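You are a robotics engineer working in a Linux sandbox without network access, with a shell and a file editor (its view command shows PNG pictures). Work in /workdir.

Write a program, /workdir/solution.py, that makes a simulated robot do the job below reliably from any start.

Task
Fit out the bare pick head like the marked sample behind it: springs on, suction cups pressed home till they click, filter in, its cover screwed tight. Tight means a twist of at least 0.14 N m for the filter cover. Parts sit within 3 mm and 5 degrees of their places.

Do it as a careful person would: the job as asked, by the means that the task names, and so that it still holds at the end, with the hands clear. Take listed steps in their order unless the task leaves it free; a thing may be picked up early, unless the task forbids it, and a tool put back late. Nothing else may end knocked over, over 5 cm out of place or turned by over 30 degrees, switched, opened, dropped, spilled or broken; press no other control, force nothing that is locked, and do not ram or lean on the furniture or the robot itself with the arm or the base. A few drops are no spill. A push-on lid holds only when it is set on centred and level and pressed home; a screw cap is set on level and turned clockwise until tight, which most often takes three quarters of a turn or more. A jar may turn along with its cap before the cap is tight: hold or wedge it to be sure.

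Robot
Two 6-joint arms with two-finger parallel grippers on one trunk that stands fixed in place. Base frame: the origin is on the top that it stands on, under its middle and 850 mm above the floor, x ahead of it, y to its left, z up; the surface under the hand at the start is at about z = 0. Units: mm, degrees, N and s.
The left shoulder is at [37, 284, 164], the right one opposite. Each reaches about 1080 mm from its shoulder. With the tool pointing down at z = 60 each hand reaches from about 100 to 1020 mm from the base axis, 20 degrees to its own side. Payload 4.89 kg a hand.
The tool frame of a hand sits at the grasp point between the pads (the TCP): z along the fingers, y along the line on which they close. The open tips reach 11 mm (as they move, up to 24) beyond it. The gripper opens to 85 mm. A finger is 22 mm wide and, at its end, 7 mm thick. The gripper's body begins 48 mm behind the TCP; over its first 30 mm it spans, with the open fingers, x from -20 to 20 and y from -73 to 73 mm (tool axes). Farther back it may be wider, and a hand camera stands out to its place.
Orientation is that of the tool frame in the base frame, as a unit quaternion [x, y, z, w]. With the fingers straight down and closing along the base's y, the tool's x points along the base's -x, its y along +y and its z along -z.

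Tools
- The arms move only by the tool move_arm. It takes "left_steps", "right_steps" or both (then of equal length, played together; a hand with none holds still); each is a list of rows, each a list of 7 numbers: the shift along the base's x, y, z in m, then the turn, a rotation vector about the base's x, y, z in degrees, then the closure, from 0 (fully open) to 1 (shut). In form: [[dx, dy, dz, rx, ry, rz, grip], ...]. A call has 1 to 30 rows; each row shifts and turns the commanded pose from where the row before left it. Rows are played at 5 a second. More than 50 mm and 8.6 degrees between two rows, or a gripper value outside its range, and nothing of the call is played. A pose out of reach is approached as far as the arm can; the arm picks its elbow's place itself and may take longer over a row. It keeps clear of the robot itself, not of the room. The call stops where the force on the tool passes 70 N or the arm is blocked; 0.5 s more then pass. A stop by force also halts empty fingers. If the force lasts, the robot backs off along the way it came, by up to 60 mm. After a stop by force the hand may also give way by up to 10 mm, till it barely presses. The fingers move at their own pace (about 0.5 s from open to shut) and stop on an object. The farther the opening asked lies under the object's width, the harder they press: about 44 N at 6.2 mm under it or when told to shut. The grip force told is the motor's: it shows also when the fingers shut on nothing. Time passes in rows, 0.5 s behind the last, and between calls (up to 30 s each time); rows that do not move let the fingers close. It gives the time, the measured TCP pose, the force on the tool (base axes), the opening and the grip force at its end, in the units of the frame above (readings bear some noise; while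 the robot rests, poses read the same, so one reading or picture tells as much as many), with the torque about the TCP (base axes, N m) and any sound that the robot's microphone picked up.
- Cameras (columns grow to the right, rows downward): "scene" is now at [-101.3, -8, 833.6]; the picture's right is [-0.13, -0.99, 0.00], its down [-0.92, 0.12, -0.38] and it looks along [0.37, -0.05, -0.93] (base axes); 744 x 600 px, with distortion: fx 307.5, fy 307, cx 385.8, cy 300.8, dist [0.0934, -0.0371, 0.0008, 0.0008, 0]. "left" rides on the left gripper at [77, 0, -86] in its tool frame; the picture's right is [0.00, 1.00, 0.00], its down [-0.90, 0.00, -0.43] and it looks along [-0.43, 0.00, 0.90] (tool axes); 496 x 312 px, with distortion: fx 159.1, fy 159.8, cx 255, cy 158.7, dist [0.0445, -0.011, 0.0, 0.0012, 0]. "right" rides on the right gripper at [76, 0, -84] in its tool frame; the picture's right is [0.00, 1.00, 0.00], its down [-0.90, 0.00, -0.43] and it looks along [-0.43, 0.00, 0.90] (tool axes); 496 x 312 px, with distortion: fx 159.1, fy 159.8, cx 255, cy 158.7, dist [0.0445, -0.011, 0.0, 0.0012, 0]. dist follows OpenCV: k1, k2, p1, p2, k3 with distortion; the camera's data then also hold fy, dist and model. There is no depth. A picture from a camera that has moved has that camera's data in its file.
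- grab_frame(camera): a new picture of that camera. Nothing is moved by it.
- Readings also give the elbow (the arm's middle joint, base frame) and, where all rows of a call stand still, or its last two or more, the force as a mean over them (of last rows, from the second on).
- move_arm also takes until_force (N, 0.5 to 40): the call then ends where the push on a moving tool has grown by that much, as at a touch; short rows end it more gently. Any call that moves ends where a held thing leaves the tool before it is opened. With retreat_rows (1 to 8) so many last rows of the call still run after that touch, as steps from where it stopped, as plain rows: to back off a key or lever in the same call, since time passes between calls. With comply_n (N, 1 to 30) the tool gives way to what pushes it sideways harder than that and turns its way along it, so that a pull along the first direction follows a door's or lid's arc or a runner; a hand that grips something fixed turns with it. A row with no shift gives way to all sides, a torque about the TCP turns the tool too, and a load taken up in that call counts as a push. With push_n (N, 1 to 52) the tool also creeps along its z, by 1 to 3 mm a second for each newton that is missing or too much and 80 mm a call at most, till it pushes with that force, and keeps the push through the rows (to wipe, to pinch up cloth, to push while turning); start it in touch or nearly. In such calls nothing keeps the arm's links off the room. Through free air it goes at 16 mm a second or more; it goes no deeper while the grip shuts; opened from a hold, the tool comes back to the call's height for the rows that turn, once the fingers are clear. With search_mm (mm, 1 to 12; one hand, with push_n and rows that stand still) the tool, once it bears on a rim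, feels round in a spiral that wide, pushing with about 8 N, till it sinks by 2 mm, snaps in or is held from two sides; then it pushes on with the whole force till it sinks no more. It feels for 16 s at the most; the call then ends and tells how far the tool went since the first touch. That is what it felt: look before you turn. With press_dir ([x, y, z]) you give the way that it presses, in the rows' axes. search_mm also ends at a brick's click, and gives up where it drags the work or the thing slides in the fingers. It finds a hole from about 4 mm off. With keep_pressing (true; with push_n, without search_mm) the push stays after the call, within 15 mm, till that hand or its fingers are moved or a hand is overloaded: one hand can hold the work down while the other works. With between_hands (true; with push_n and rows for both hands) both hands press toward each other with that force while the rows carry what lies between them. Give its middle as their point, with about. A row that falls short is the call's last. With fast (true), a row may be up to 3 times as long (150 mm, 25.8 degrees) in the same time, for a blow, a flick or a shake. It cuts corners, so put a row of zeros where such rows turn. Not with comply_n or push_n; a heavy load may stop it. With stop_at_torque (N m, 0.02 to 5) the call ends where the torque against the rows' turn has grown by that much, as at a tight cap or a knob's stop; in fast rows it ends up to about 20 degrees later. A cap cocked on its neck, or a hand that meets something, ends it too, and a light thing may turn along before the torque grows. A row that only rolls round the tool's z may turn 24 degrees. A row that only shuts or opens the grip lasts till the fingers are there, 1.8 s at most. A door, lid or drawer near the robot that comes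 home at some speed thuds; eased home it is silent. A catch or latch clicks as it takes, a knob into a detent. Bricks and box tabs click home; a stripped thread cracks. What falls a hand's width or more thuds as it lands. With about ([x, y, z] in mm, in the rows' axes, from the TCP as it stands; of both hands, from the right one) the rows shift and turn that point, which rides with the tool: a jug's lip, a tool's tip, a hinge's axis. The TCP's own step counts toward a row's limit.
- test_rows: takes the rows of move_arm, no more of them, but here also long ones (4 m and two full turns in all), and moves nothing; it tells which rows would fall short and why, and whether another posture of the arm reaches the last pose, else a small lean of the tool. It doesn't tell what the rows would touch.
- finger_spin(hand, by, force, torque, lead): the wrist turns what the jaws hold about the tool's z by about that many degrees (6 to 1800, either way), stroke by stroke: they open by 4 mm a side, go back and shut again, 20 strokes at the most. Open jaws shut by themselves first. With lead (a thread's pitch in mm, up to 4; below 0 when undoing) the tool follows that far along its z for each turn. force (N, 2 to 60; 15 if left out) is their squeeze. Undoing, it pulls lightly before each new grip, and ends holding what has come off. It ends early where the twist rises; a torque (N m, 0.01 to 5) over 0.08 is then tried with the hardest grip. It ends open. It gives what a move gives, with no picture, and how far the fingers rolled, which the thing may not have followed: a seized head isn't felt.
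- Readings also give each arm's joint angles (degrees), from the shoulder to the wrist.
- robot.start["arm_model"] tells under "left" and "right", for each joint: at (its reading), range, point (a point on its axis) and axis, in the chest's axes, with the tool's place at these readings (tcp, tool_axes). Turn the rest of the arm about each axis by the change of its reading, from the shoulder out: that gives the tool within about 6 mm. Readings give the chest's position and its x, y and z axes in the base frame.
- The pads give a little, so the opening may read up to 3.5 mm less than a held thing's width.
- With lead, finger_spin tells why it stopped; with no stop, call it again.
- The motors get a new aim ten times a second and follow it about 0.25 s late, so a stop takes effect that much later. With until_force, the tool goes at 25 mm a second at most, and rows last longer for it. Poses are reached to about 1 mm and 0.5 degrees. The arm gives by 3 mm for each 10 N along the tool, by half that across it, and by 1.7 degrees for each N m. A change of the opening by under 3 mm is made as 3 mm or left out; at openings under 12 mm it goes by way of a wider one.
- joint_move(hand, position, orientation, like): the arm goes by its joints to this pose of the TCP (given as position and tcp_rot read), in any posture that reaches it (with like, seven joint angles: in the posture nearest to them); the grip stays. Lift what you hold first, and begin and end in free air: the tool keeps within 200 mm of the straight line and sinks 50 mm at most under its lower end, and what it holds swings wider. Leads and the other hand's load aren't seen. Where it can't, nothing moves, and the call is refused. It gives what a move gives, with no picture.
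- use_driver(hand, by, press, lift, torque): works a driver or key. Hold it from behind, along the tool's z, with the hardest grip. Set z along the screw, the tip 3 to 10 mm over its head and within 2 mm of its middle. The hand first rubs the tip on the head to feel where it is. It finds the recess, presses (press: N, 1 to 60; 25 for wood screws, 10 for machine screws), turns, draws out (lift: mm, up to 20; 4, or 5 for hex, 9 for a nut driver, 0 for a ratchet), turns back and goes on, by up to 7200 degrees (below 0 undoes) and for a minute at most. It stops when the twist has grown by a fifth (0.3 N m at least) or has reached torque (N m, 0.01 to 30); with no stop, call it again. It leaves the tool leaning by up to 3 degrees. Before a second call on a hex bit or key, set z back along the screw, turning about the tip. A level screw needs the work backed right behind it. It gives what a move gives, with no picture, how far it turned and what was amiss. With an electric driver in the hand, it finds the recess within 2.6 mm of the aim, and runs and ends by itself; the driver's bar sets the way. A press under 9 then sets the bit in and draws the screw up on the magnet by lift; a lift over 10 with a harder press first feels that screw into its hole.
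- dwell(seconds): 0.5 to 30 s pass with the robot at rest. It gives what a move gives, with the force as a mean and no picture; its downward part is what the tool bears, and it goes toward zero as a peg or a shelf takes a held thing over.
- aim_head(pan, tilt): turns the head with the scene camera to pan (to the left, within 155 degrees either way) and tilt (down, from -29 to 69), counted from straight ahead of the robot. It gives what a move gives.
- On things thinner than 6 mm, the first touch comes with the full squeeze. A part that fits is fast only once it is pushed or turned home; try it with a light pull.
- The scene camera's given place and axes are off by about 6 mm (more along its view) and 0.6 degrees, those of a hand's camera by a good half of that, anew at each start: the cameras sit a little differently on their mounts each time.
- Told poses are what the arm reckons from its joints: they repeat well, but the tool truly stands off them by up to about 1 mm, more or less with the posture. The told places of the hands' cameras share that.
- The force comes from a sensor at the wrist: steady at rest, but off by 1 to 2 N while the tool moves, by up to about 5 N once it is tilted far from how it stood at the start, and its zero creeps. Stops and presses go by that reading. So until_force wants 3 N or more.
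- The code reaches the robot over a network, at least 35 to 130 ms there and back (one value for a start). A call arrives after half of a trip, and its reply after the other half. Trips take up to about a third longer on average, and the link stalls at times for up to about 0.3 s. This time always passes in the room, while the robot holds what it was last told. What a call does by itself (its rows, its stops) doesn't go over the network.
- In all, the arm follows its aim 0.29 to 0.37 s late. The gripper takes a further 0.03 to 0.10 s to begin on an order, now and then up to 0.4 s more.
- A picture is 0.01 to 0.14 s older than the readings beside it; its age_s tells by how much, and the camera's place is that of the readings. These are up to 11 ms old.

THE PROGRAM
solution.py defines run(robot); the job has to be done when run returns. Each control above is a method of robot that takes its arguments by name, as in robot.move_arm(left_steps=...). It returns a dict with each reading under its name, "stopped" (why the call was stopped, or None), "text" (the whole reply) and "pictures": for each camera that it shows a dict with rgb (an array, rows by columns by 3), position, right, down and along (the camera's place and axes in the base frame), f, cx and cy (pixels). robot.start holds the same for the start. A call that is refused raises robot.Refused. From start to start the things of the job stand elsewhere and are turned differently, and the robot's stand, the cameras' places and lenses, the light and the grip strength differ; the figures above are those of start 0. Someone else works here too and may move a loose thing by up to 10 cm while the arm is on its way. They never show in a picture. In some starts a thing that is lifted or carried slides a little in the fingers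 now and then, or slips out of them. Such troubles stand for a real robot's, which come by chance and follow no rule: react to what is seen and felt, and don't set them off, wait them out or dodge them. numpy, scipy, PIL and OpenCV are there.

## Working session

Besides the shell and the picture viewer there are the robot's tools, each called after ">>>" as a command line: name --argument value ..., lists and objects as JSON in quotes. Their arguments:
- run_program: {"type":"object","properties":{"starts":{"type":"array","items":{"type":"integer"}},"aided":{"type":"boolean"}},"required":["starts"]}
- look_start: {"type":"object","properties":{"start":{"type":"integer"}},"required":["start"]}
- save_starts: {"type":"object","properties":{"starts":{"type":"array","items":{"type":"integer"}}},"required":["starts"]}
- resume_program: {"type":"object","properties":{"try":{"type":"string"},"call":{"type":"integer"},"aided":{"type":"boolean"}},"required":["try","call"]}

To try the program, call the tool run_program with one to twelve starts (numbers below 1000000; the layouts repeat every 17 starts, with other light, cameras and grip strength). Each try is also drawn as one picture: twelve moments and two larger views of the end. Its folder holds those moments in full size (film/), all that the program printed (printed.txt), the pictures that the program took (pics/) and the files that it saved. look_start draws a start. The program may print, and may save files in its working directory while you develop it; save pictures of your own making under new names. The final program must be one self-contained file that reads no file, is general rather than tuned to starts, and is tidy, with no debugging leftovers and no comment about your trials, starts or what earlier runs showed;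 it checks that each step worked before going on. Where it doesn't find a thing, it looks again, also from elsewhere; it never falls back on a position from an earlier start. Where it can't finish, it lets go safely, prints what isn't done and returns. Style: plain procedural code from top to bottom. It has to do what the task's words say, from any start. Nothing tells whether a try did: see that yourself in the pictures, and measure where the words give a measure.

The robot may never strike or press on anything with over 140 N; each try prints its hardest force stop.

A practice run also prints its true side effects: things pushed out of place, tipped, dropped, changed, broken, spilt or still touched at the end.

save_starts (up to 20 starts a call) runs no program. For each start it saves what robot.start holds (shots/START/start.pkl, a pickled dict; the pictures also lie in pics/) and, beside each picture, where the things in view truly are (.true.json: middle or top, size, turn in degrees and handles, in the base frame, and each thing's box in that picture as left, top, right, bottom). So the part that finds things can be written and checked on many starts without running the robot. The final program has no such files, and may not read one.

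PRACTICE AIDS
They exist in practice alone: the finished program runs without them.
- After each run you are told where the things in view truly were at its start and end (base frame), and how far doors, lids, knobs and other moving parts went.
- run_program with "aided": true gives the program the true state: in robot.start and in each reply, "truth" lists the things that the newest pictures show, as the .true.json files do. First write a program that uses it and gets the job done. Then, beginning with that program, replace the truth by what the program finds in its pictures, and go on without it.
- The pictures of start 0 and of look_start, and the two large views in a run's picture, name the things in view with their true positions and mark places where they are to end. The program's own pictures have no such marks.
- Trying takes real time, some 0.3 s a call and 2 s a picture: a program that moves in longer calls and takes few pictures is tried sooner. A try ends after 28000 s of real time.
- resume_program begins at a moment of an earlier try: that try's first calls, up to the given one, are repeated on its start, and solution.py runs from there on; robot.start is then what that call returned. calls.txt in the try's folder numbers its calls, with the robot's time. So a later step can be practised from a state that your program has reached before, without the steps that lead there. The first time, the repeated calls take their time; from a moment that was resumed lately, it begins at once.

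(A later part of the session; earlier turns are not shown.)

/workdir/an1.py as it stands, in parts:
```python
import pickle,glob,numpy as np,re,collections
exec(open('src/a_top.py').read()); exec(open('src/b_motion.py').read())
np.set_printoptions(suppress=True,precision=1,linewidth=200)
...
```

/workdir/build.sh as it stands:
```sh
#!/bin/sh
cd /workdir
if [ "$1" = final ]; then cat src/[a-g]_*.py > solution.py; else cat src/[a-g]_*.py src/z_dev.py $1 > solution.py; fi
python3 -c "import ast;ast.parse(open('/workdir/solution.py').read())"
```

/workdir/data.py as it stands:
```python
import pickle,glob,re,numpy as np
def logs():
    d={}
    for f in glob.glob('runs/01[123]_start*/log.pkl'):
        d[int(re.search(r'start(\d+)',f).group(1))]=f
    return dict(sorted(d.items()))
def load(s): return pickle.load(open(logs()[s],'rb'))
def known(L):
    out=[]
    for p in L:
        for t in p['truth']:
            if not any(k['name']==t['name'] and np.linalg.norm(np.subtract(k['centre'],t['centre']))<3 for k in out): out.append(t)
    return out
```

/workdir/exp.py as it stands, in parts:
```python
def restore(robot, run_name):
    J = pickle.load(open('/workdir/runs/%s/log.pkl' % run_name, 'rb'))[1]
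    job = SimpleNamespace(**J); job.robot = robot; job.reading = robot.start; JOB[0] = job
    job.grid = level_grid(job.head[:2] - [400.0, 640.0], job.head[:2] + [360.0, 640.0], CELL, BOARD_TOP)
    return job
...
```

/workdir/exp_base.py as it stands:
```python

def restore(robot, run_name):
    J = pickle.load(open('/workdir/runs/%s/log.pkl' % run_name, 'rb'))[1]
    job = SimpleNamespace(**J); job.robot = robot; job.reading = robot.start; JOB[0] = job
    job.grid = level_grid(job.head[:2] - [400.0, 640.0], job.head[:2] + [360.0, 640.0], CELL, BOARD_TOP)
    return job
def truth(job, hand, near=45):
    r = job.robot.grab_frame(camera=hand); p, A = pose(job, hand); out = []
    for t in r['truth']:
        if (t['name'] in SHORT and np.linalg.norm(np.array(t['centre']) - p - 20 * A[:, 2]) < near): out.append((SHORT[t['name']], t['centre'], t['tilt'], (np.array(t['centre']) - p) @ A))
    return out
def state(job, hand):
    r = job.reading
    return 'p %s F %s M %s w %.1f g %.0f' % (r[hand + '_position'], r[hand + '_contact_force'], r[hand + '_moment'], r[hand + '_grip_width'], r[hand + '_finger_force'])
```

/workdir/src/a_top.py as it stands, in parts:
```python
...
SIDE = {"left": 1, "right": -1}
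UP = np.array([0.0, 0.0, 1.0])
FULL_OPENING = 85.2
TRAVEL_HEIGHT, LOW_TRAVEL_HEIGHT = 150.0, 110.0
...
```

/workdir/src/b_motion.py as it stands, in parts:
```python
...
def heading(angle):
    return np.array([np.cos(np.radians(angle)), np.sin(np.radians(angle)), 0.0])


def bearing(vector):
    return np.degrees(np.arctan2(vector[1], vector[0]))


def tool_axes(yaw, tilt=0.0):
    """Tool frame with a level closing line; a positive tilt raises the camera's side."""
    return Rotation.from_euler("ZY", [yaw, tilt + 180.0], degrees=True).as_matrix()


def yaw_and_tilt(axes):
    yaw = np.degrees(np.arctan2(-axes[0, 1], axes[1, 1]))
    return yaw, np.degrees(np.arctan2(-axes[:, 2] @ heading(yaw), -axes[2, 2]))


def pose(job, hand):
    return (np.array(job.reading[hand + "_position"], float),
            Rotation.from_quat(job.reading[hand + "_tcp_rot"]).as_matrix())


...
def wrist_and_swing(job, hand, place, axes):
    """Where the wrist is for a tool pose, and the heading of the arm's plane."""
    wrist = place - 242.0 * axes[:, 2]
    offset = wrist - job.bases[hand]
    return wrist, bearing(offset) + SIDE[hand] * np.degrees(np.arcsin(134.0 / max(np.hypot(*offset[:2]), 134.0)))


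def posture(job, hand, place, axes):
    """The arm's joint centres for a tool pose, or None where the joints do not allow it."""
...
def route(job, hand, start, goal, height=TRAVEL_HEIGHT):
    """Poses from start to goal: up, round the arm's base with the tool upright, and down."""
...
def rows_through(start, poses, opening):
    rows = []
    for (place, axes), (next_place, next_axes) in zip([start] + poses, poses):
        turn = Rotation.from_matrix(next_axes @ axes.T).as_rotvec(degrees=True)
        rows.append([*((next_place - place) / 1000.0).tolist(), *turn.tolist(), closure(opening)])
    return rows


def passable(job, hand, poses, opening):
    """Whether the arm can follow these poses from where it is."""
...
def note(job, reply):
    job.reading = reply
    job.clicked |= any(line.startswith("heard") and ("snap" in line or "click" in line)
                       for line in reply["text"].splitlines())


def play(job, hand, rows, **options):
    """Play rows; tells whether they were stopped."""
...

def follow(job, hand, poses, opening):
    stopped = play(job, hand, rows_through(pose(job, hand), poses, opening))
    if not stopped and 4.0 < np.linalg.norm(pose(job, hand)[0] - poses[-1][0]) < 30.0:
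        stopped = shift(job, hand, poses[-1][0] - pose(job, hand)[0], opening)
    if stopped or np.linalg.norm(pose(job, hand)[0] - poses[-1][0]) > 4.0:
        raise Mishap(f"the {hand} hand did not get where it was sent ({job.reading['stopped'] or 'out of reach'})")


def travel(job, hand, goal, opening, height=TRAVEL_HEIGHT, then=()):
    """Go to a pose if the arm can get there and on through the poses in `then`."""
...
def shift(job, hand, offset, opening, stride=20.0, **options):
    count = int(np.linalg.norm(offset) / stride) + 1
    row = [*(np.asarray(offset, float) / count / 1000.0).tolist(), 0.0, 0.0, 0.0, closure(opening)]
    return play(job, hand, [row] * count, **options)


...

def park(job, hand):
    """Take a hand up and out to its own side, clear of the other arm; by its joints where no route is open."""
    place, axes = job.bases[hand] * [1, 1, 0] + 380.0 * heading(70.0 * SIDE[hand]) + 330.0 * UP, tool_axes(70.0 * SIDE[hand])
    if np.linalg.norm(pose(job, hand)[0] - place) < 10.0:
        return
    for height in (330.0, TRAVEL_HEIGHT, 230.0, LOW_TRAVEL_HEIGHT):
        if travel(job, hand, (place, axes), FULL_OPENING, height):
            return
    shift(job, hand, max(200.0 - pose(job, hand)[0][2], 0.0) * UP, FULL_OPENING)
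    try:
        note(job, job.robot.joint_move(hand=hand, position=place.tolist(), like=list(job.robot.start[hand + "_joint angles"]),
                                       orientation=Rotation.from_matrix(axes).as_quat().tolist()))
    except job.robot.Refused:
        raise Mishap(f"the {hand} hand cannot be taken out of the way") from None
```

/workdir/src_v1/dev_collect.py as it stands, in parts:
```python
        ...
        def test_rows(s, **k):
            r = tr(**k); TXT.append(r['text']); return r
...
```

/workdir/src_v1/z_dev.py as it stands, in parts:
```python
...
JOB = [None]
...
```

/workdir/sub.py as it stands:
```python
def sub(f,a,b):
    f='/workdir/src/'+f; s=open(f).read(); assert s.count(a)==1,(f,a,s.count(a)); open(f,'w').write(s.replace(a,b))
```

```bash
cd /workdir && cut -c1-220 runs/033_start84/notes.txt | tail -50; cat runs/033_start84/printed.txt | head -30; tail -30 runs/033_start84/calls.txt | cut -c1-250
```

```text
  #460-467 t605 pick left <cup <cup [288.4 145.1   8.5] [ 0.4 -0.9  0. ]>> -> True <cup [ 5.4  0.  19.3] 110.0> w 11.9 F 27 yaw -64 tilt -20
   #467-470 t613 carry left 14.0 -> [ 123.5 -121.3   28.5] yaw 90 tilt -20
  #467-474 t620 put_down left -> None 
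  #478-481 t636 inspect right -> True <cup [ 124.1 -119.9    8.5] [0. 1. 0.]> at [ 124.1 -119.9]
  #481-481 t636 pick right <cup <cup [ 124.1 -119.9    8.5] [0. 1. 0.]>> -> False 
  #481-488 t649 pick right <cup <cup [ 124.1 -119.9    8.5] [0. 1. 0.]>> -> True <cup [-1.8 -0.  23.5] -65.0> w 11.9 F 26 yaw -92 tilt -25
   #488-491 t659 carry right 14.0 -> [123.5  20.7  22.1] yaw 90 tilt 65
  #488-495 t666 put_down right -> None 
  #499-502 t681 inspect left -> True <cup [122.9   1.2  10.5] [0. 0. 1.]> at [122.9   1.2]
  #502-510 t698 pick left <cup <cup [122.9   1.2  10.5] [0. 0. 1.]>> -> True <cup [ 0.3 -0.  20.2] 0.0> w 11.9 F 28 yaw -150 tilt 0
  #510-512 t702 carry left 20.5 -> [225.9  26.2  88.2] yaw -45 tilt -0
     # 513 true in hand cup [ 0.6 -0.1 20. ] tilt 0 model [ 0.3 -0.  20.2]
     # 520 ['mount'] move_arm stopped in row 10 (left hand): it sank and bears again, or is held from two sides; the commanded pose is now the measured one ['heard: snap']
 #510-523 t716 mount left 26.0 -> None stops [98, 88]
 #523-526 t718 is_on left cup 26.0 -> True dev 
  #529-532 t731 inspect right -> True <cup [ 253.8 -188.7   10.5] [0. 0. 1.]> at [ 253.8 -188.7]
  #532-539 t742 pick right <cup <cup [ 253.8 -188.7   10.5] [0. 0. 1.]>> -> True <cup [ 0.4 -0.  20.4] 0.0> w 11.9 F 25 yaw -30 tilt -0
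  #539-541 t747 carry right 20.5 -> [225.8 -25.2  88.4] yaw 60 tilt 0
     # 542 true in hand cup [ 0.7 -0.4 20.6] tilt 2 model [ 0.4 -0.  20.4]
     # 551 ['mount'] move_arm stopped in row 9 (right hand): it sank and bears again, or is held from two sides; the commanded pose is now the measured one ['heard: snap']
 #539-554 t762 mount right -26.0 -> None stops [90, 88]
 #554-557 t764 is_on right cup -26.0 -> True dev 
  #560-563 t778 inspect left -> True <filter [ 50.5 266.8  13. ] [0. 0. 1.]> at [ 50.5 266.8]
  #563-565 t778 pick left <filter <filter [ 50.5 266.8  13. ] [0. 0. 1.]>> -> False 
  #565-567 t778 pick left <filter <filter [ 50.5 266.8  13. ] [0. 0. 1.]>> -> False 
  #570-574 t797 inspect right -> True <filter [ 51.1 266.2  13. ] [0. 0. 1.]> at [ 51.1 266.2]
   # 582 pick RAISED Mishap('the filter is not in the fingers')
 #585-588 t821 is_on right filter -78.0 -> False dev 
 #588-632 t864 survey 1 -> None board ([193.5 236.2   8. ] 90.0) spots [(202, -539, 88), (286, -242, 924), (193, 191, 0), (193, 236, 0), (193, 281, 0)]
  #634-637 t881 inspect right -> True None at [ 202.5 -539.8]
  #637-640 t885 inspect right -> True <cover [ 288.2 -242.8   19. ] [0. 0. 1.]> at [ 288.2 -242.8]
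  #642-645 t897 inspect left -> True None at [193.5 191.2]
  #645-649 t899 inspect left -> True None at [193.5 236.2]
  #649-652 t901 inspect left -> True None at [193.5 281.2]
  # 652 fetch RAISED Mishap('no filter is to be seen within reach')
 #652-655 t905 is_on left filter -78.0 -> False dev 
 #655-726 t968 survey 2 -> None board ([195.5 236.2   8. ] 90.0) spots [(-1, 282, 660), (286, -242, 864), (195, 191, 0), (195, 236, 0), (195, 281, 0)]
  #728-732 t993 inspect left -> True <filter [ -0.7 280.2  13. ] [0. 0. 1.]> at [ -0.7 280.2]
  #732-736 t993 pick left <filter <filter [ -0.7 280.2  13. ] [0. 0. 1.]>> -> False 
  #736-740 t993 pick left <filter <filter [ -0.7 280.2  13. ] [0. 0. 1.]>> -> False 
  #743-747 t1014 inspect right -> True <filter [ -0.1 279.5  13. ] [0. 0. 1.]> at [ -0.1 279.5]
  #747-754 t1026 pick right <filter <filter [ -0.1 279.5  13. ] [0. 0. 1.]>> -> True <filter [ 0.3  0.  22.1] 0.0> w 17.7 F 27 yaw 15 tilt -0
DROP filter at [ 35.5 252.5 149.5]
     # 757 ['mount'] move_arm None ['heard: thud']
  # 759 mount RAISED Mishap('dropped')
  # 768 is_on RAISED Mishap('the head cannot be seen from above')
  # 774 is_on RAISED Mishap('the head cannot be seen from above')
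  # 780 is_on RAISED Mishap('the head cannot be seen from above')
  # 786 is_on RAISED Mishap('the head cannot be seen from above')
  # 792 is_on RAISED Mishap('the head cannot be seen from above')
dropped; trying again
the left hand did not get where it was sent (stopped in row 13 (left hand): the held thing left the tool; the commanded pose is now the measured one); trying again
dropped; trying again
the filter is not in the fingers; trying again
no filter is to be seen within reach; trying again
dropped; trying again
the head cannot be seen from above; trying again
the head cannot be seen from above; trying again
the head cannot be seen from above; trying again
the head cannot be seen from above; trying again
the head cannot be seen from above; trying again
Stopped: the filter could not be fitted. Not fitted: filter, cover.
769 1037.3 s test_rows
770 1037.3 s test_rows
771 1037.4 s test_rows
772 1037.5 s test_rows
773 1037.5 s test_rows
774 1037.6 s test_rows
775 1037.8 s test_rows
776 1037.8 s test_rows
777 1037.9 s test_rows
778 1038.0 s test_rows
779 1038.0 s test_rows
780 1038.1 s test_rows
781 1038.3 s test_rows
782 1038.3 s test_rows
783 1038.4 s test_rows
784 1038.5 s test_rows
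785 1038.5 s test_rows
786 1038.6 s test_rows
787 1038.8 s test_rows
788 1038.9 s test_rows
789 1038.9 s test_rows
790 1039.0 s test_rows
791 1039.0 s test_rows
792 1039.1 s test_rows
793 1039.2 s test_rows
794 1039.2 s test_rows
795 1039.3 s test_rows
796 1039.3 s test_rows
797 1040.6 s move_arm
798 1046.5 s joint_move
```

```bash
cd /workdir && sed -n 176,215p runs/033_start83/calls.txt | cut -c1-200 | tr '\n' ';'; echo; cat e1.py; cat sub.py; sed -n 750,770p runs/033_start84/calls.txt | tr '\n' ';'
```

```text
176 202.0 s test_rows;177 204.7 s move_arm;178 204.8 s grab_frame;179 205.9 s move_arm;180 206.8 s move_arm;181 210.8 s move_arm;182 212.7 s move_arm;183 214.1 s move_arm;184 215.2 s move_arm;185 215.5 s test_rows;186 215.6 s test_rows;187 215.7 s test_rows;188 215.8 s test_rows;189 215.8 s test_rows;190 216.6 s test_rows;191 216.7 s test_rows;192 216.8 s test_rows;193 216.9 s test_rows;194 217.0 s test_rows;195 217.1 s test_rows;196 217.1 s test_rows;197 217.2 s test_rows;198 217.3 s test_rows;199 217.4 s test_rows;200 217.4 s test_rows;201 217.5 s test_rows;202 217.6 s test_rows;203 217.7 s test_rows;204 217.8 s test_rows;205 217.8 s test_rows;206 217.9 s test_rows;207 218.0 s test_rows;208 219.2 s move_arm;209 224.2 s move_arm;210 224.8 s test_rows;211 224.9 s test_rows;212 225.0 s test_rows;213 225.1 s test_rows;214 225.2 s test_rows;215 225.2 s test_rows;
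def _run(robot):
    job = restore(robot, '030_start70'); hand='right'; job.active=hand
    start = pose(job,hand); rng=np.random.default_rng(0)
    sh=5.0; set_fingers(job,hand,sh)
    for k,(dx,dy) in enumerate([(0,0),(2,0),(-2,0),(0,2),(0,-2),(2,2),(-2,-2),(2,-2),(-2,2),(3.5,0),(0,3.5)]):
        job.clicked=False
        settle(job,hand,start[0]+[dx,dy,-2],sh)
        shift(job,hand,-24.5*UP,sh,1.5,until_force=4.0); z0=pose(job,hand)[0][2]; t0=job.reading['t']
        ok=press(job,hand,sh,15.0,**({} if job.clicked else {'search_mm':4.0}))
        t=truth(job,hand,25)
        print((dx,dy),'z0',z0,'ok',ok,'z',pose(job,hand)[0][2],'dt %.0f'%(job.reading['t']-t0),(job.reading['stopped'] or '')[-90:-45],[x[1:] for x in t if x[0]=='cup'])
        shift(job,hand,(start[0][2]-pose(job,hand)[0][2])*UP,sh,2.0)
        t=[x[1:] for x in truth(job,hand,45) if x[0]=='cup']
        print('    up',state(job,hand)[-14:],job.reading['stopped'],t)
        if job.reading[hand+'_grip_width']<9: break
def sub(f,a,b):
    f='/workdir/src/'+f; s=open(f).read(); assert s.count(a)==1,(f,a,s.count(a)); open(f,'w').write(s.replace(a,b))
750 1018.8 s grab_frame;751 1022.8 s move_arm;752 1023.8 s move_arm;753 1025.1 s move_arm;754 1026.1 s move_arm;755 1026.3 s test_rows;756 1028.7 s move_arm;757 1029.7 s move_arm;758 1031.8 s dwell;759 1032.8 s move_arm;760 1033.9 s move_arm;761 1035.3 s move_arm;762 1036.6 s move_arm;763 1036.8 s test_rows;764 1036.9 s test_rows;765 1036.9 s test_rows;766 1037.0 s test_rows;767 1037.0 s test_rows;768 1037.1 s test_rows;769 1037.3 s test_rows;770 1037.3 s test_rows;
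```

```bash
cd /workdir && cat > e1.py <<'EOF'
def _run(robot):
    job = SimpleNamespace(robot=robot, reading=robot.start); JOB[0]=job
    import glob
    name = '033_start83' if abs(robot.start['t']-215.2)<3 else '033_start84'
    job = restore(robot, name); hand = 'left' if name.endswith('83') else 'right'; job.active=hand
    print(robot.start['text'])
    p,A = pose(job,hand); print('pose',p,yaw_and_tilt(A),'swing',wrist_and_swing(job,hand,p,A), posture(job,hand,p,A))
    for h in (110,150,230):
      for yaw in (0,90,180,-90):
        goal=(np.array([275,50,150.]),tool_axes(yaw,0))
        poses=route(job,hand,pose(job,hand),goal,h)
        few = [poses[i] for i in np.unique(np.linspace(0, len(poses) - 1, 30).round().astype(int))]
        print(h,yaw,len(poses),''.join('x' if posture(job,hand,*e) is None else '.' for e in poses))
        if h==150:
          try: print(robot.test_rows(**{hand + "_steps": rows_through(pose(job, hand), few, 10)})['text'][:700])
          except robot.Refused as e: print('refused',e)
EOF
cat exp_base.py e1.py > exp.py; ./build.sh exp.py
```

```text
(no output)
```

>>> resume_program --try "033_start83" --call 184 --aided true

```text
start 83: the program ran to its end; ended at 216 s after 4 calls; force stops 0; side effects: ph spring0 is still touched; picture: runs/034_start83/film.png
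truly, at the start (base frame, mm): spindle spring middle [202.0, 300.0, 23.0], turned -74.0 degrees; spindle spring middle [214.0, 257.0, 23.0], turned -74.0 degrees; spindle spring middle [248.0, 197.0, 23.0], turned -111.0 degrees; filter cartridge middle [113.0, 80.0, 13.0], turned -54.0 degrees; suction cup middle [161.0, -201.0, 10.0], turned -95.0 degrees; suction cup middle [276.0, -282.0, 10.0], turned -61.0 degrees; suction cup middle [332.0, -337.0, 10.0], turned 34.0 degrees; filter cover middle [178.0, -101.0, 19.0], turned -66.0 degrees; speed dial middle [528.0, -375.0, 66.0], turned to 0.0 degrees (shut -60.0, open 60.0); main switch middle [528.0, -295.0, 66.0], turned to 90.0 degrees (shut 0.0, open 90.0); direction switch middle [528.0, -455.0, 66.0], turned to 45.0 degrees (shut -45.0, open 45.0); stop button middle [462.0, -375.0, 62.0], slid to -0.0 (shut 0.0, open 4.0); start button middle [462.0, -295.0, 62.0], slid to -0.0 (shut 0.0, open 4.0); zero button middle [462.0, -455.0, 62.0], slid to -0.0 (shut 0.0, open 4.0); copper contact middle [500.0, 354.0, 5.0], turned 81.0 degrees; copper contact middle [470.0, 354.0, 5.0], turned 97.0 degrees
truly, at the end (base frame, mm): spindle spring middle [214.0, 257.0, 23.0], turned -74.0 degrees; spindle spring middle [248.0, 197.0, 23.0], turned -111.0 degrees; filter cartridge middle [113.0, 80.0, 13.0], turned -54.0 degrees; suction cup middle [161.0, -201.0, 10.0], turned -95.0 degrees; suction cup middle [276.0, -282.0, 10.0], turned -61.0 degrees; suction cup middle [332.0, -337.0, 10.0], turned 34.0 degrees; filter cover middle [178.0, -101.0, 19.0], turned -66.0 degrees; peg board middle [214.0, 257.0, 9.0], turned -74.0 degrees; copper contact middle [440.0, 356.0, 5.0], turned 81.0 degrees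; copper contact middle [440.0, 390.0, 5.0], turned -92.0 degrees; copper contact middle [440.0, 421.0, 5.0], turned 86.0 degrees; copper contact middle [470.0, 354.0, 5.0], turned 97.0 degrees; copper contact middle [470.0, 389.0, 5.0], turned -81.0 degrees; copper contact middle [440.0, 453.0, 5.0], turned -84.0 degrees; blue parts tray middle [470.0, 405.0, 14.0], turned -90.0 degrees; copper contact middle [470.0, 421.0, 5.0], turned 85.0 degrees
truly, parts that move: speed dial turns from -60 (shut) to 60 (open) degrees: 0 at the start, 0 to 0 on the way, 0 at the end; main switch turns from 0 (shut) to 90 (open) degrees: 90 at the start, 90 to 90 on the way, 90 at the end; direction switch turns from -45 (shut) to 45 (open) degrees: 45 at the start, 45 to 45 on the way, 45 at the end; stop button slides from 0 (shut) to 4 (open) mm: -0 at the start, -0 to -0 on the way, -0 at the end; start button slides from 0 (shut) to 4 (open) mm: -0 at the start, -0 to -0 on the way, -0 at the end; zero button slides from 0 (shut) to 4 (open) mm: -0 at the start, -0 to -0 on the way, -0 at the end; emergency stop slides from 0 (shut) to 8 (open) mm: 0 at the start, 0 to 0 on the way, 0 at the end; hood lamp switch turns from 0 (shut) to 90 (open) degrees: 90 at the start, 90 to 90 on the way, 90 at the end
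t: 215.2
left_position: [209.4, 303.5, 79.4]
left_tcp_rot: [-0.194, 0.911, -0.075, -0.356]
left_contact_force: [0.2, -0.6, 0.6]
left_moment: [0.01, -0.09, -0.13]
left_grip_width: 13.6
left_finger_force: 25.6
left_joint angles: [-16.7, -13.9, 0.0, 143.8, 87.5, 85.1, 5.5]
left_elbow: [-36.0, 383.9, 577.0]
right_position: [189.7, -777.5, 330.2]
right_tcp_rot: [0.575, 0.818, 0.003, -0.001]
right_contact_force: [0.0, 0.3, 0.0]
right_moment: [-0.05, 0.0, 0.0]
right_grip_width: 85.3
right_finger_force: 0.1
right_joint angles: [-90.8, -18.5, 0.0, 107.7, 88.9, 89.9, -20.6]
right_elbow: [69.1, -285.0, 567.2]
left joints allow a turn about the tool's z of: [180.0, -170.0]
chest position: [0.1, -0.1, 163.9]
chest axes: [[1.0, 0.0, 0.0], [0.0, 1.0, 0.0], [0.0, 0.0, 1.0]]
head pan, tilt: [-12.1, 67.1]
pose [209.4 303.5  79.4] (np.float64(24.01035938895717), np.float64(42.671086496234366)) swing (array([359.3, 370. , 257.3]), np.float64(16.745636104407147)) namespace(swing=np.float64(16.745636104407147), inward=array([ 0.3, -1. , -0. ]), elbow=array([-37.8, 390.4, 576.4]), wrist=array([359.3, 370. , 257.3]), bend=array([288.7, 348.7, 324.8]))
110 0 12 ............
110 90 16 ................
110 180 35 ...................................
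110 -90 23 .......................
150 0 13 .............
left hand would fall short: row 2 (row 2: the arm would meet the robot's body; short by 7.0 mm and 0.0 degrees; another posture of the arm reaches the last pose)
150 90 17 .................
left hand would fall short: row 2 (row 2: the arm would meet the robot's body; short by 7.0 mm and 0.0 degrees; another posture of the arm reaches the last pose)
150 180 36 ....................................
left hand would fall short: row 2 (row 2: the arm would meet the robot's body; short by 7.0 mm and 0.0 degrees; another posture of the arm reaches the last pose)
150 -90 24 ........................
left hand would fall short: row 2 (row 2: the arm would meet the robot's body; short by 7.0 mm and 0.0 degrees; another posture of the arm reaches the last pose)
230 0 17 .................
230 90 21 .....................
230 180 40 ........................................
230 -90 28 ............................
```

>>> resume_program --try "033_start84" --call 762 --aided true

```text
start 84: the program ran to its end; ended at 1037 s after 4 calls; force stops 0; side effects: none; picture: runs/035_start84/film.png
truly, at the start (base frame, mm): spindle spring middle [306.0, 283.0, 15.0], turned 60.0 degrees; spindle spring middle [189.0, 198.0, 23.0], turned 106.0 degrees; spindle spring middle [208.0, 145.0, 7.0], turned 173.0 degrees; suction cup middle [162.0, -79.0, 10.0], turned -67.0 degrees; suction cup middle [253.0, -189.0, 10.0], turned -104.0 degrees; suction cup middle [211.0, -335.0, 10.0], turned -92.0 degrees; filter cover middle [287.0, -243.0, 19.0], turned -109.0 degrees; main switch middle [478.0, -295.0, 66.0], turned to 90.0 degrees (shut 0.0, open 90.0); speed dial middle [478.0, -375.0, 66.0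], turned to 0.0 degrees (shut -60.0, open 60.0); start button middle [412.0, -295.0, 62.0], slid to -0.0 (shut 0.0, open 4.0); copper contact middle [450.0, 354.0, 5.0], turned 81.0 degrees; copper contact middle [420.0, 354.0, 5.0], turned 97.0 degrees; copper contact middle [450.0, 388.0, 5.0], turned -95.0 degrees; copper contact middle [390.0, 356.0, 5.0], turned 81.0 degrees; stop button middle [412.0, -375.0, 62.0], slid to -0.0 (shut 0.0, open 4.0); copper contact middle [420.0, 389.0, 5.0], turned -81.0 degrees
truly, at the end (base frame, mm): spindle spring middle [225.0, 27.0, 43.0], turned 16.0 degrees; spindle spring middle [226.0, 79.0, 43.0], turned 120.0 degrees; spindle spring middle [226.0, -25.0, 43.0], turned 110.0 degrees; filter cartridge middle [34.0, 252.0, 13.0], turned 21.0 degrees; suction cup middle [225.0, 78.0, 68.0], turned -19.0 degrees; suction cup middle [225.0, -26.0, 68.0], turned -15.0 degrees; suction cup middle [225.0, 26.0, 68.0], turned 177.0 degrees; filter cover middle [287.0, -243.0, 19.0], turned -109.0 degrees; peg board middle [195.0, 235.0, 9.0], turned -90.0 degrees; bare pick head middle [225.0, 0.0, 37.0], turned -90.0 degrees; copper contact middle [390.0, 356.0, 5.0], turned 81.0 degrees; copper contact middle [390.0, 390.0, 5.0], turned -92.0 degrees; copper contact middle [390.0, 421.0, 5.0], turned 86.0 degrees; copper contact middle [420.0, 354.0, 5.0], turned 97.0 degrees
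truly, parts that move: main switch turns from 0 (shut) to 90 (open) degrees: 90 at the start, 90 to 90 on the way, 90 at the end; speed dial turns from -60 (shut) to 60 (open) degrees: 0 at the start, 0 to 0 on the way, 0 at the end; start button slides from 0 (shut) to 4 (open) mm: -0 at the start, -0 to -0 on the way, -0 at the end; stop button slides from 0 (shut) to 4 (open) mm: -0 at the start, -0 to -0 on the way, -0 at the end; emergency stop slides from 0 (shut) to 8 (open) mm: 0 at the start, 0 to 0 on the way, 0 at the end; hood lamp switch turns from 0 (shut) to 90 (open) degrees: 90 at the start, 90 to 90 on the way, 90 at the end; direction switch turns from -45 (shut) to 45 (open) degrees: 45 at the start, 45 to 45 on the way, 45 at the end; zero button slides from 0 (shut) to 4 (open) mm: -0 at the start, -0 to -0 on the way, -0 at the end
t: 1036.6
left_position: [190.9, 776.9, 329.7]
left_tcp_rot: [-0.574, 0.819, 0.002, 0.001]
left_contact_force: [-0.3, 0.0, 0.0]
left_moment: [-0.02, -0.02, 0.03]
left_grip_width: 85.3
left_finger_force: 0.0
left_joint angles: [-90.4, -18.8, 0.0, 108.1, 89.5, 90.0, -20.3]
left_elbow: [67.9, 283.0, 566.0]
right_position: [35.3, 252.5, 208.8]
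right_tcp_rot: [-0.163, 0.987, 0.0, 0.001]
right_contact_force: [-0.4, -0.1, 0.2]
right_moment: [0.01, -0.06, -0.02]
right_grip_width: 29.6
right_finger_force: 0.1
right_joint angles: [80.7, 25.0, 0.0, 79.5, 104.6, 90.1, 62.0]
right_elbow: [81.9, -241.1, 549.0]
right joints allow a turn about the tool's z of: [110.0, -230.0]
chest position: [0.1, -0.0, 163.9]
chest axes: [[1.0, 0.0, 0.0], [0.0, 1.0, 0.0], [0.0, 0.0, 1.0]]
head pan, tilt: [-8.8, 66.4]
pose [ 35.3 252.5 208.8] (np.float64(18.755139848367662), np.float64(-0.11301843348398996)) swing (array([ 34.8, 252.4, 450.8]), np.float64(80.66619659917488)) namespace(swing=np.float64(80.66619659917488), inward=array([-1. ,  0.2,  0. ]), elbow=array([  89.3, -242.5,  548.9]), wrist=array([ 34.8, 252.4, 450.8]), bend=array([ 18.6, 153.7, 450.7]))
110 0 9 .........
110 90 11 ...........
110 180 23 .......................
110 -90 16 ................
150 0 9 .........
right hand would fall short: row 2, 3 (row 2: the arm would meet the other arm; short by 44.0 mm and 2.0 degrees; another posture of the arm reaches the last pose)
150 90 11 ...........
right hand would fall short: row 2, 3 (row 2: the arm would meet the other arm; short by 35.0 mm and 7.0 degrees; another posture of the arm reaches the last pose)
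150 180 23 .......................
right hand would fall short: row 2, 3, 4, 5, 6, 7, 8 (row 2: the arm would meet the other arm; short by 15.0 mm and 7.0 degrees; another posture of the arm reaches the last pose)
150 -90 16 ................
right hand would fall short: row 2, 3 (row 2: the arm would meet the other arm; short by 23.0 mm and 7.0 degrees; another posture of the arm reaches the last pose)
230 0 12 ............
230 90 14 ..............
230 180 26 ..........................
230 -90 19 ...................
```

```bash
cd /workdir && ls runs/033_start84/film | head -20; python - <<'EOF'
from PIL import Image
im=Image.open('/workdir/runs/033_start84/film.png'); print(im.size)
EOF
```

```text
00_0s.png
01_38s.png
02_76s.png
03_117s.png
04_166s.png
05_244s.png
06_344s.png
07_473s.png
08_663s.png
09_779s.png
10_911s.png
11_1047s.png
(1280, 1000)
```

View /workdir/runs/033_start84/film.png

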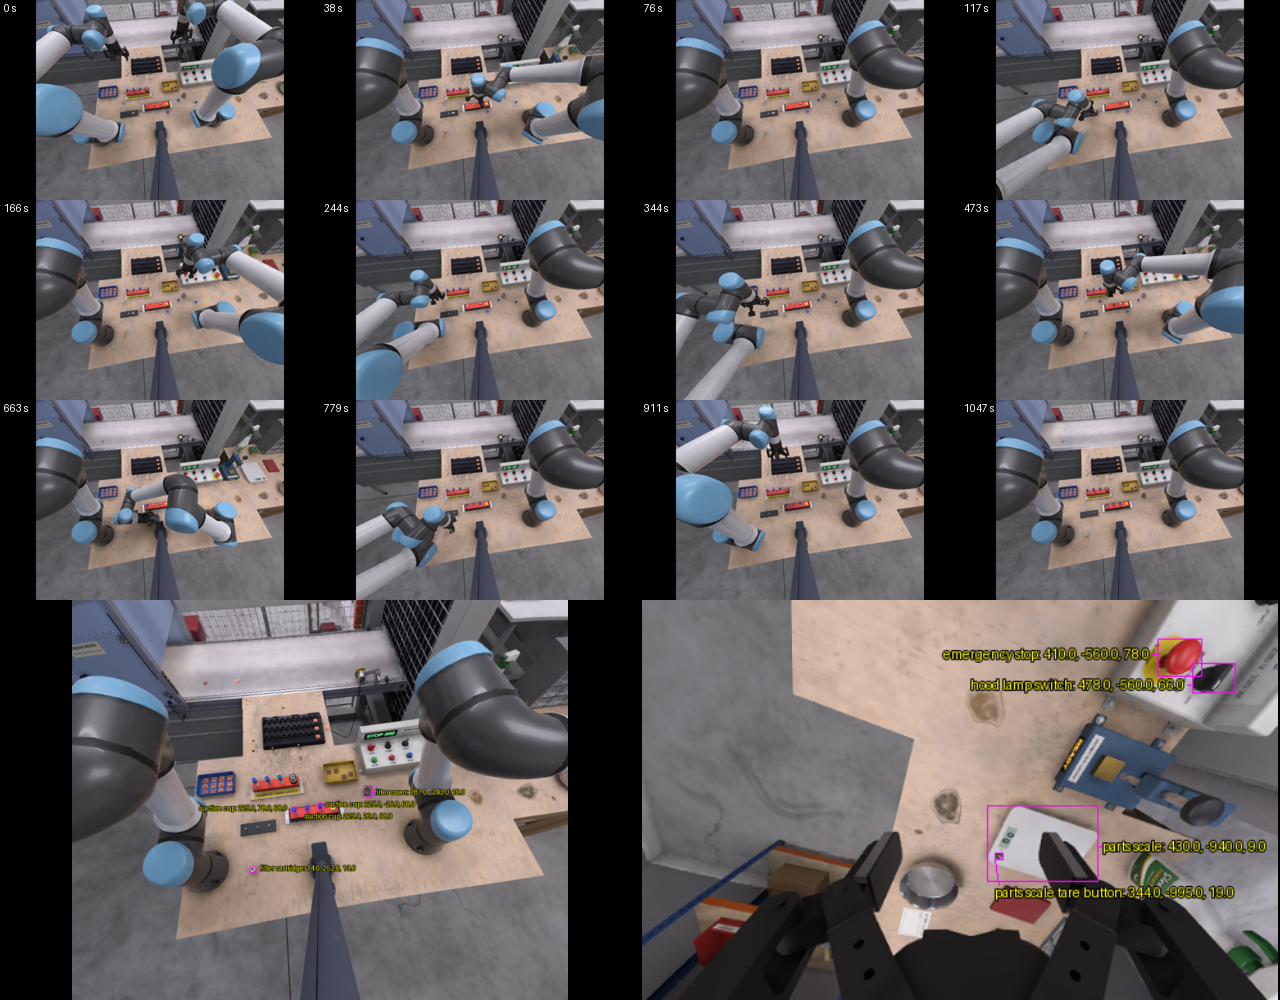

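```bash
cd /workdir && python - <<'EOF'
from sub import sub
sub('b_motion.py','''def follow(job, hand, poses, opening):
    stopped = play(job, hand, rows_through(pose(job, hand), poses, opening))
''','''def follow(job, hand, poses, opening):
    rows = []
    for row in rows_through(pose(job, hand), poses, opening):
        count = int(max(np.linalg.norm(row[:3]) / 0.049, np.linalg.norm(row[3:6]) / 8.5)) + 1
        rows += [[value / count for value in row[:6]] + row[6:]] * count
    stopped = play(job, hand, rows)
''')
s=open('src/b_motion.py').read()
i=s.index('def park(job, hand):')
s=s[:i]+'''def withdraw(job, hand, place, yaw, opening):
    """Take a hand to a place in free air: by a route, else with a step aside first, else by its joints."""
    (here, axes), goal = pose(job, hand), (place, tool_axes(yaw))
    if np.linalg.norm(here - place) < 10.0 or travel(job, hand, goal, opening, place[2]):
        return
    outward = bearing(here - job.bases[hand])
    for height, turn in itertools.product((TRAVEL_HEIGHT, LOW_TRAVEL_HEIGHT), (None, 0, 60, -60, 120, -120, 180)):
        via = here * [1, 1, 0] + height * UP + (0.0 if turn is None else 70.0 * heading(outward + turn)), axes
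        poses = [via] + route(job, hand, via, goal, height)
        if passable(job, hand, poses, opening):
            follow(job, hand, poses, opening)
            return
    shift(job, hand, max(200.0 - here[2], 0.0) * UP, opening)
    note(job, job.robot.joint_move(hand=hand, position=(place + max(250.0 - place[2], 0.0) * UP).tolist(),
                                   orientation=Rotation.from_matrix(goal[1]).as_quat().tolist(),
                                   like=list(job.robot.start[hand + "_joint angles"])))


def park(job, hand):
    """Take a hand up and out to its own side, clear of the other arm."""
    yaw = 70.0 * SIDE[hand]
    withdraw(job, hand, job.bases[hand] * [1, 1, 0] + 380.0 * heading(yaw) + 330.0 * UP, yaw, FULL_OPENING)
'''
open('src/b_motion.py','w').write(s)
EOF
grep -n "" runs/033_start89/notes.txt | cut -c1-260 | sed -n 1,70p
```

```text
1: #5-29 t25 calibrate left -> None [-2.7  0.8 -6.3  0.1 -0.  -0.2] [275.   -0.5  28.   90.1 199.6  44. ]
2: #29-55 t51 calibrate right -> None [ 1.1  3.9 -4.7  0.5  0.1 -0.1] [275.3  -1.8  28.   89.9 199.5  44.2]
3: #55-99 t93 survey 0 -> None board ([220.1 219.4   8. ] 66.0) spots [(185, -106, 400), (199, -248, 364), (235, -236, 412), (202, 176, 160), (216, 203, 156), (238, 259, 164), (270, -190, 988), (313, 188, 348), (220, 219, 0)]
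4:  #99-102 t105 inspect left -> True <spring [239.7 259.2  23. ] [0. 0. 1.]> at [239.7 259.2]
5:  #102-114 t120 pick left <spring <spring [239.7 259.2  23. ] [0. 0. 1.]>> -> True <spring [-0.6 -0.  24.5] 0.0> w 13.6 F 32 yaw -15 tilt 0
6:DROP spring at [262.2 238.9 149.7]
7:     # 117 ['mount'] move_arm None ['heard: thud, thud']
8:  # 119 mount RAISED Mishap('dropped')
9: #122-125 t132 is_on left spring 78.0 -> False dev 
10: #125-169 t173 survey 1 -> None board ([220.1 219.4   8. ] 66.0) spots [(186, -107, 388), (199, -248, 372), (234, -236, 416), (198, -554, 68), (202, 176, 176), (216, 204, 164), (269, -190, 1028), (313, 188, 348), (350, 215, 172), (220, 219, 0), (238, 260, 0
11:  #171-174 t195 inspect left -> True <spring [203.3 177.1  23. ] [0. 0. 1.]> at [203.3 177.1]
12:  #174-181 t211 pick left <spring <spring [203.3 177.1  23. ] [0. 0. 1.]>> -> True <spring [ 0.2  0.  24. ] 0.0> w 14.0 F 40 yaw -90 tilt 0
13:  #181-183 t214 carry left 50.0 -> [275.4  76.   67. ] yaw -60 tilt -0
14:     # 184 true in hand spr [ 0.4  0.5 24.8] tilt 1 model [ 0.2  0.  24. ]
15: #181-196 t232 mount left 78.0 -> None stops [70, 67]
16: #196-199 t233 is_on left spring 78.0 -> True dev 
17:  #199-202 t236 inspect left -> True <spring [217.  203.6  23. ] [0. 0. 1.]> at [217.  203.6]
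18:  #202-209 t248 pick left <spring <spring [217.  203.6  23. ] [0. 0. 1.]>> -> True <spring [ 0.1  0.  25. ] 0.0> w 13.1 F 31 yaw -30 tilt 0
19:  #209-211 t250 carry left 50.0 -> [275.4  24.1  68. ] yaw -60 tilt -0
20:     # 212 true in hand spr [ 0.6 -0.8 23.7] tilt 0 model [ 0.1  0.  25. ]
21: #209-219 t264 mount left 26.0 -> None stops [71, 67]
22: #219-222 t266 is_on left spring 26.0 -> True dev 
23:  #222-225 t269 inspect left -> True None at [220.1 219.4]
24:  #225-228 t271 inspect left -> True None at [238.4 260.5]
25:  #228-234 t278 inspect left -> True <spring [355.1 211.2   6.8] [-0.8  0.6  0. ]> at [355.1 211.2]
26:  #234-234 t278 pick left <spring <spring [355.1 211.2   6.8] [-0.8  0.6  0. ]>> -> False 
27:  #234-234 t278 pick left <spring <spring [355.1 211.2   6.8] [-0.8  0.6  0. ]>> -> False 
28:  #236-240 t298 inspect right -> True <spring [355.7 209.9   6.8] [-0.8  0.6  0. ]> at [355.7 209.9]
29:  #240-240 t298 pick right <spring <spring [355.7 209.9   6.8] [-0.8  0.6  0. ]>> -> False 
30:  #240-240 t298 pick right <spring <spring [355.7 209.9   6.8] [-0.8  0.6  0. ]>> -> False 
31:  #243-246 t314 inspect left -> True <filter [314.1 188.9  13. ] [0. 0. 1.]> at [314.1 188.9]
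32:  #248-251 t323 inspect right -> True None at [ 198.1 -554.6]
33:  #251-254 t327 inspect right -> True <cover [ 270.9 -190.5   19. ] [0. 0. 1.]> at [ 270.9 -190.5]
34:  #254-257 t330 inspect right -> True <cup [ 199.  -248.4   10.5] [0. 0. 1.]> at [ 199.  -248.4]
35:  #257-260 t333 inspect right -> True <cup [ 186.7 -107.1   10.5] [0. 0. 1.]> at [ 186.7 -107.1]
36:  #260-263 t336 inspect right -> True <cup [ 235.8 -236.1   10.5] [0. 0. 1.]> at [ 235.8 -236.1]
37:  # 263 fetch RAISED Mishap('no spring is to be seen within reach')
38: #263-266 t339 is_on right spring -26.0 -> False dev 
39: #266-310 t382 survey 1 -> None board ([220.1 219.4   8. ] 66.0) spots [(186, -107, 400), (199, -248, 352), (234, -236, 416), (270, -190, 1008), (313, 188, 336), (351, 214, 200), (201, 178, 0), (220, 219, 0), (238, 260, 0)]
40:  #310-313 t392 inspect left -> True None at [201.8 178.3]
41:  #313-316 t394 inspect left -> True None at [220.1 219.4]
42:  #316-319 t397 inspect left -> True None at [238.4 260.5]
43:  #319-325 t404 inspect left -> True <spring [355.6 211.5   6.8] [-0.8  0.5  0. ]> at [355.6 211.5]
44:  #325-325 t404 pick left <spring <spring [355.6 211.5   6.8] [-0.8  0.5  0. ]>> -> False 
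45:  #325-325 t404 pick left <spring <spring [355.6 211.5   6.8] [-0.8  0.5  0. ]>> -> False 
46:  #327-331 t420 inspect right -> True <spring [355.7 209.4   6.8] [-0.8  0.6  0. ]> at [355.7 209.4]
47:  #331-331 t420 pick right <spring <spring [355.7 209.4   6.8] [-0.8  0.6  0. ]>> -> False 
48:  #331-331 t420 pick right <spring <spring [355.7 209.4   6.8] [-0.8  0.6  0. ]>> -> False 
49:  #334-337 t436 inspect left -> True <filter [314.2 188.8  13. ] [0. 0. 1.]> at [314.2 188.8]
50:  #339-342 t446 inspect right -> True <cover [ 270.8 -191.1   19. ] [0. 0. 1.]> at [ 270.8 -191.1]
51:  #342-345 t449 inspect right -> True <cup [ 198.8 -248.    10.5] [0. 0. 1.]> at [ 198.8 -248. ]
52:  #345-348 t452 inspect right -> True <cup [ 186.9 -107.5   10.5] [0. 0. 1.]> at [ 186.9 -107.5]
53:  #348-351 t455 inspect right -> True <cup [ 235.8 -236.2   10.5] [0. 0. 1.]> at [ 235.8 -236.2]
54:  # 351 fetch RAISED Mishap('no spring is to be seen within reach')
55: #351-354 t458 is_on right spring -26.0 -> False dev 
56: #354-425 t520 survey 2 -> None board ([220.1 217.4   8. ] 66.0) spots [(185, -107, 384), (198, -248, 428), (235, -236, 392), (269, -190, 952), (313, 188, 304), (350, 214, 188), (201, 176, 0), (220, 217, 0), (238, 258, 0)]
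57:  #425-428 t539 inspect left -> True None at [201.8 176.3]
58:  #428-431 t541 inspect left -> True None at [220.1 217.4]
59:  #431-434 t544 inspect left -> True None at [238.4 258.5]
60:  #434-440 t552 inspect left -> True <spring [355.6 212.3   6.8] [-0.8  0.5  0. ]> at [355.6 212.3]
61:  #440-440 t552 pick left <spring <spring [355.6 212.3   6.8] [-0.8  0.5  0. ]>> -> False 
62:  #440-440 t552 pick left <spring <spring [355.6 212.3   6.8] [-0.8  0.5  0. ]>> -> False 
63:  #442-446 t569 inspect right -> True <spring [356.3 209.4   6.8] [-0.8  0.6  0. ]> at [356.3 209.4]
64:  #446-446 t569 pick right <spring <spring [356.3 209.4   6.8] [-0.8  0.6  0. ]>> -> False 
65:  #446-446 t569 pick right <spring <spring [356.3 209.4   6.8] [-0.8  0.6  0. ]>> -> False 
66:  #449-452 t585 inspect left -> True <filter [314.1 188.8  13. ] [0. 0. 1.]> at [314.1 188.8]
67:  #454-457 t595 inspect right -> True <cover [ 270.7 -191.1   19. ] [0. 0. 1.]> at [ 270.7 -191.1]
68:  #457-460 t598 inspect right -> True <cup [ 186.5 -107.6   10.5] [0. 0. 1.]> at [ 186.5 -107.6]
69:  #460-463 t602 inspect right -> True <cup [ 235.5 -236.2   10.5] [0. 0. 1.]> at [ 235.5 -236.2]
70:  #463-466 t604 inspect right -> True <cup [ 198.9 -248.4   10.5] [0. 0. 1.]> at [ 198.9 -248.4]
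```

```bash
cd /workdir && cat t_b.py show.py t_i.py lib.py; grep -n "" runs/033_start92/notes.txt | cut -c1-230 | grep -v "inspect" | sed -n 20,60p
```

```text
# t_b.py run:first-last ... : height map and mosaic of the survey between those calls
from lib import *
ims=[]
for a in sys.argv[1:]:
    d,_,r=a.partition(':'); n0,n1=map(int,(r or '0-125').split('-'))
    L,J=pickle.load(open('runs/'+d+'/log.pkl','rb'))
    job=SimpleNamespace(**J); job.grid=level_grid(job.head[:2] - [400.0, 640.0], job.head[:2] + [360.0, 640.0], CELL, BOARD_TOP); job.board=None
    sv=[p for p in L if p['tag'].endswith('survey') and n0<=p['n']<=n1]
    shots=shots_of(L,J,sv)
    t=time.time(); map_bench(job,shots); print(len(shots),'%.1f'%(time.time()-t),job.board,[(int(s.place[0]), int(s.place[1]), len(s.cells) * 4) for s in job.spots])
    h=room_heights(job)[0]
    im=cv2.applyColorMap(np.uint8(np.clip(h*2.7,0,255)),cv2.COLORMAP_JET)[::-1,::-1]
    rgb=np.zeros(job.grid.shape); best=np.full(job.grid.shape[:2],1e9)
    for sh in shots:
        px=project(sh,job.grid); dd=np.where(in_view(sh,px),distance(job.grid,sh.origin),1e9); m=dd<best; best[m]=dd[m]; rgb[m]=sample(sh.rgb,px)[m]
    ims.append(np.hstack([im,np.uint8(np.clip(rgb,0,1)*255)[::-1,::-1,::-1]]))
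cv2.imwrite('view/a.png',np.vstack(ims))
# show.py run n1 n2 ... : crops round the fingertips, enlarged
import sys,pickle,numpy as np,cv2
L,J=pickle.load(open('runs/%s/log.pkl'%sys.argv[1],'rb'))
x0,y0,x1,y1,k,cols=map(int,sys.argv[2].split(','))
ns=list(map(int,sys.argv[3:]))
ims=[]
for p in L:
    if p['n'] in ns or not ns:
        im=cv2.resize(p['rgb'][y0:y1,x0:x1,::-1],None,fx=k,fy=k,interpolation=cv2.INTER_CUBIC).copy()
        cv2.putText(im,str(p['n']),(4,16),0,0.6,(0,255,0),2); ims.append(im)
while len(ims)%cols: ims.append(ims[0]*0)
cv2.imwrite('view/a.png',np.vstack([np.hstack(ims[i:i+cols]) for i in range(0,len(ims),cols)]))
exec(open("lib.py").read())
L,J=pickle.load(open('runs/026_start65/log.pkl','rb'))
job=SimpleNamespace(**J); job.grid=level_grid(job.head[:2] - [400.0, 640.0], job.head[:2] + [360.0, 640.0], CELL, BOARD_TOP)
sv=[p for p in L if p['tag'].endswith('survey') and 287<=p['n']<=331]
map_bench(job,shots_of(L,J,sv)); job.spots=[]
job.reading={}
for o in HANDS:
    job.reading.update({o+'_position':job.bases[o]*[1,1,0]+380*heading(70*SIDE[o])+330*UP,o+'_tcp_rot':Rotation.from_matrix(tool_axes(70*SIDE[o])).as_quat()})
part=standing(job,'cup',np.array([173.,-36,0]),-1)
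spot=SimpleNamespace(part=part,place=part.middle)
op=grasps_to_move(job,'right',spot)
seen=set()
for c,g,h in op:
    k=round(h.lean)
    if k in seen: continue
    seen.add(k); print(c,yaw_and_tilt(g[1]),h,leans_on_bench(h))
    s=settings_on_bench(job,'right',h); print('   ',len(s),[(round(c),p[0],np.round(yaw_and_tilt(p[1]))) for c,p in s[:3]])
import glob,time,sys,pickle
from data import *
for _f in sorted(glob.glob('/workdir/src/[a-g]_*.py')):
    exec(compile(open(_f).read(),_f,'exec'))
np.set_printoptions(suppress=True,precision=2,linewidth=220)
def shots_of(L,J,pics):
    woods={h:wood_colour([as_shot(p,None) for p in L if p['hand']==h and 'calib' in p['tag']]) for h in J['blocks']}
    return [mounted(as_shot(p,woods[p['hand']]),J['mounts'][p['hand']]) for p in pics]
29:  #240-252 t309 pick left <spring <spring [316.  150.9   6.8] [-0.3  1.   0. ]>> -> True <spring [-0.4 -0.  22. ] -70.0> w 14.1 F 18 yaw -72 tilt -20
30:  #252-254 t316 carry left 50.0 -> [296.4 -26.3  50.9] yaw 0 tilt 70
31:     # 255 true in hand spr [-0.1  0.3 21.7] tilt 179 model [-0.4 -0.  22. ]
32: #252-267 t334 mount left -26.0 -> None stops [54, 51]
33: #267-270 t338 is_on left spring -26.0 -> True dev 
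35:  #276-285 t365 pick right <cup <cup [  89.8 -263.5   10.5] [0. 0. 1.]>> -> True <cup [-2.6 -0.  19.9] -32.0> w 12.5 F 21 yaw 45 tilt 32
36:  #285-287 t368 carry right 20.5 -> [281.7  83.6  86.3] yaw 45 tilt 32
37:     # 288 true in hand cup [-1.7  0.5 19.2] tilt 0 model [-2.6 -0.  19.9]
38:  # 321 mount RAISED Mishap('the cup does not go on')
39:  #321-323 t461 carry right 14.0 -> [176.8   6.8  28.8] yaw 75 tilt 32
40: #321-327 t468 put_down right -> None 
41: #327-330 t471 is_on right cup 78.0 -> False dev 
42: #330-374 t512 survey 1 -> None board ([294.6 236.7   8. ] 106.0) spots [(159, -125, 356), (175, -1, 340), (258, -259, 384), (183, 227, 376), (331, -206, 852), (307, 193, 0), (294, 236, 0), (282, 279, 0)]
44:  #379-386 t545 pick right <cup <cup [ 259.8 -259.7   10.5] [0. 0. 1.]>> -> True <cup [ 0.5  0.  20.1] 0.0> w 12.5 F 19 yaw -0 tilt -0
45:DROP cup at [316.6 -84.6 149.8]
46:     # 389 ['mount'] move_arm None ['heard: thud']
47:  # 391 mount RAISED Mishap('dropped')
48: #394-397 t558 is_on right cup 78.0 -> False dev 
49: #397-472 t624 survey 2 -> None board ([294.6 236.7   8. ] 106.0) spots [(158, -125, 392), (173, -1, 420), (317, -85, 300), (182, 226, 344), (330, -206, 812), (307, 193, 0), (294, 236, 0), (282, 279, 0)]
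51:  #477-484 t662 pick right <cup <cup [174.7  -2.   10.5] [0. 0. 1.]>> -> True <cup [ 0.7 -0.  20.7] 0.0> w 11.8 F 32 yaw 60 tilt 0
52:  #484-486 t665 carry right 20.5 -> [276.2  78.2  88.7] yaw 45 tilt -0
53:     # 487 true in hand cup [ 1.1 -0.7 19.7] tilt 1 model [ 0.7 -0.  20.7]
54:     # 507 ['mount'] move_arm stopped in row 10 (right hand): it sank and bears again, or is held from two sides; the commanded pose is now the measured one []
55:     # 518 ['mount'] move_arm stopped in row 10 (right hand): it sank and bears again, or is held from two sides; the commanded pose is now the measured one ['heard: snap']
56: #484-521 t732 mount right 78.0 -> None stops [98, 98, 87, 97, 88, 87, 97, 87]
57: #521-524 t734 is_on right cup 78.0 -> True dev 
59:   # 532 pick RAISED Mishap('the cup is not in the fingers')
60: #535-538 t751 is_on right cup 26.0 -> False dev 
61: #538-582 t792 survey 1 -> None board ([294.6 236.7   8. ] 106.0) spots [(245, -153, 400), (316, -85, 344), (183, 227, 364), (201, -551, 88), (331, -206, 880), (307, 193, 0), (294, 236, 0), (282, 279, 0)]
63:  #587-595 t825 pick right <cup <cup [ 246.  -153.    10.5] [0. 0. 1.]>> -> True <cup [ 0.6  0.  20.6] 0.0> w 12.2 F 22 yaw 75 tilt -0
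64:  #595-597 t828 carry right 20.5 -> [276.2  26.1  88.6] yaw 45 tilt -0
65:     # 598 true in hand cup [ 0.2 -0.5 20.4] tilt 1 model [ 0.6  0.  20.6]
66:     # 603 ['mount'] move_arm None ['heard: snap']
67: #595-606 t857 mount right 26.0 -> None stops [99, 97, 87]
68: #606-609 t858 is_on right cup 26.0 -> True dev 
70:  #612-612 t860 pick right <cup <cup [315.3 -85.1  10.5] [0. 0. 1.]>> -> False 
71:  #612-612 t860 pick right <cup <cup [315.3 -85.1  10.5] [0. 0. 1.]>> -> False 
73:  #617-617 t876 pick left <cup <cup [315.3 -85.2  10.5] [0. 0. 1.]>> -> False 
74:  #617-617 t876 pick left <cup <cup [315.3 -85.2  10.5] [0. 0. 1.]>> -> False 
81:  # 639 fetch RAISED Mishap('no cup is to be seen within reach')
82: #639-642 t913 is_on left cup -26.0 -> False dev 
```

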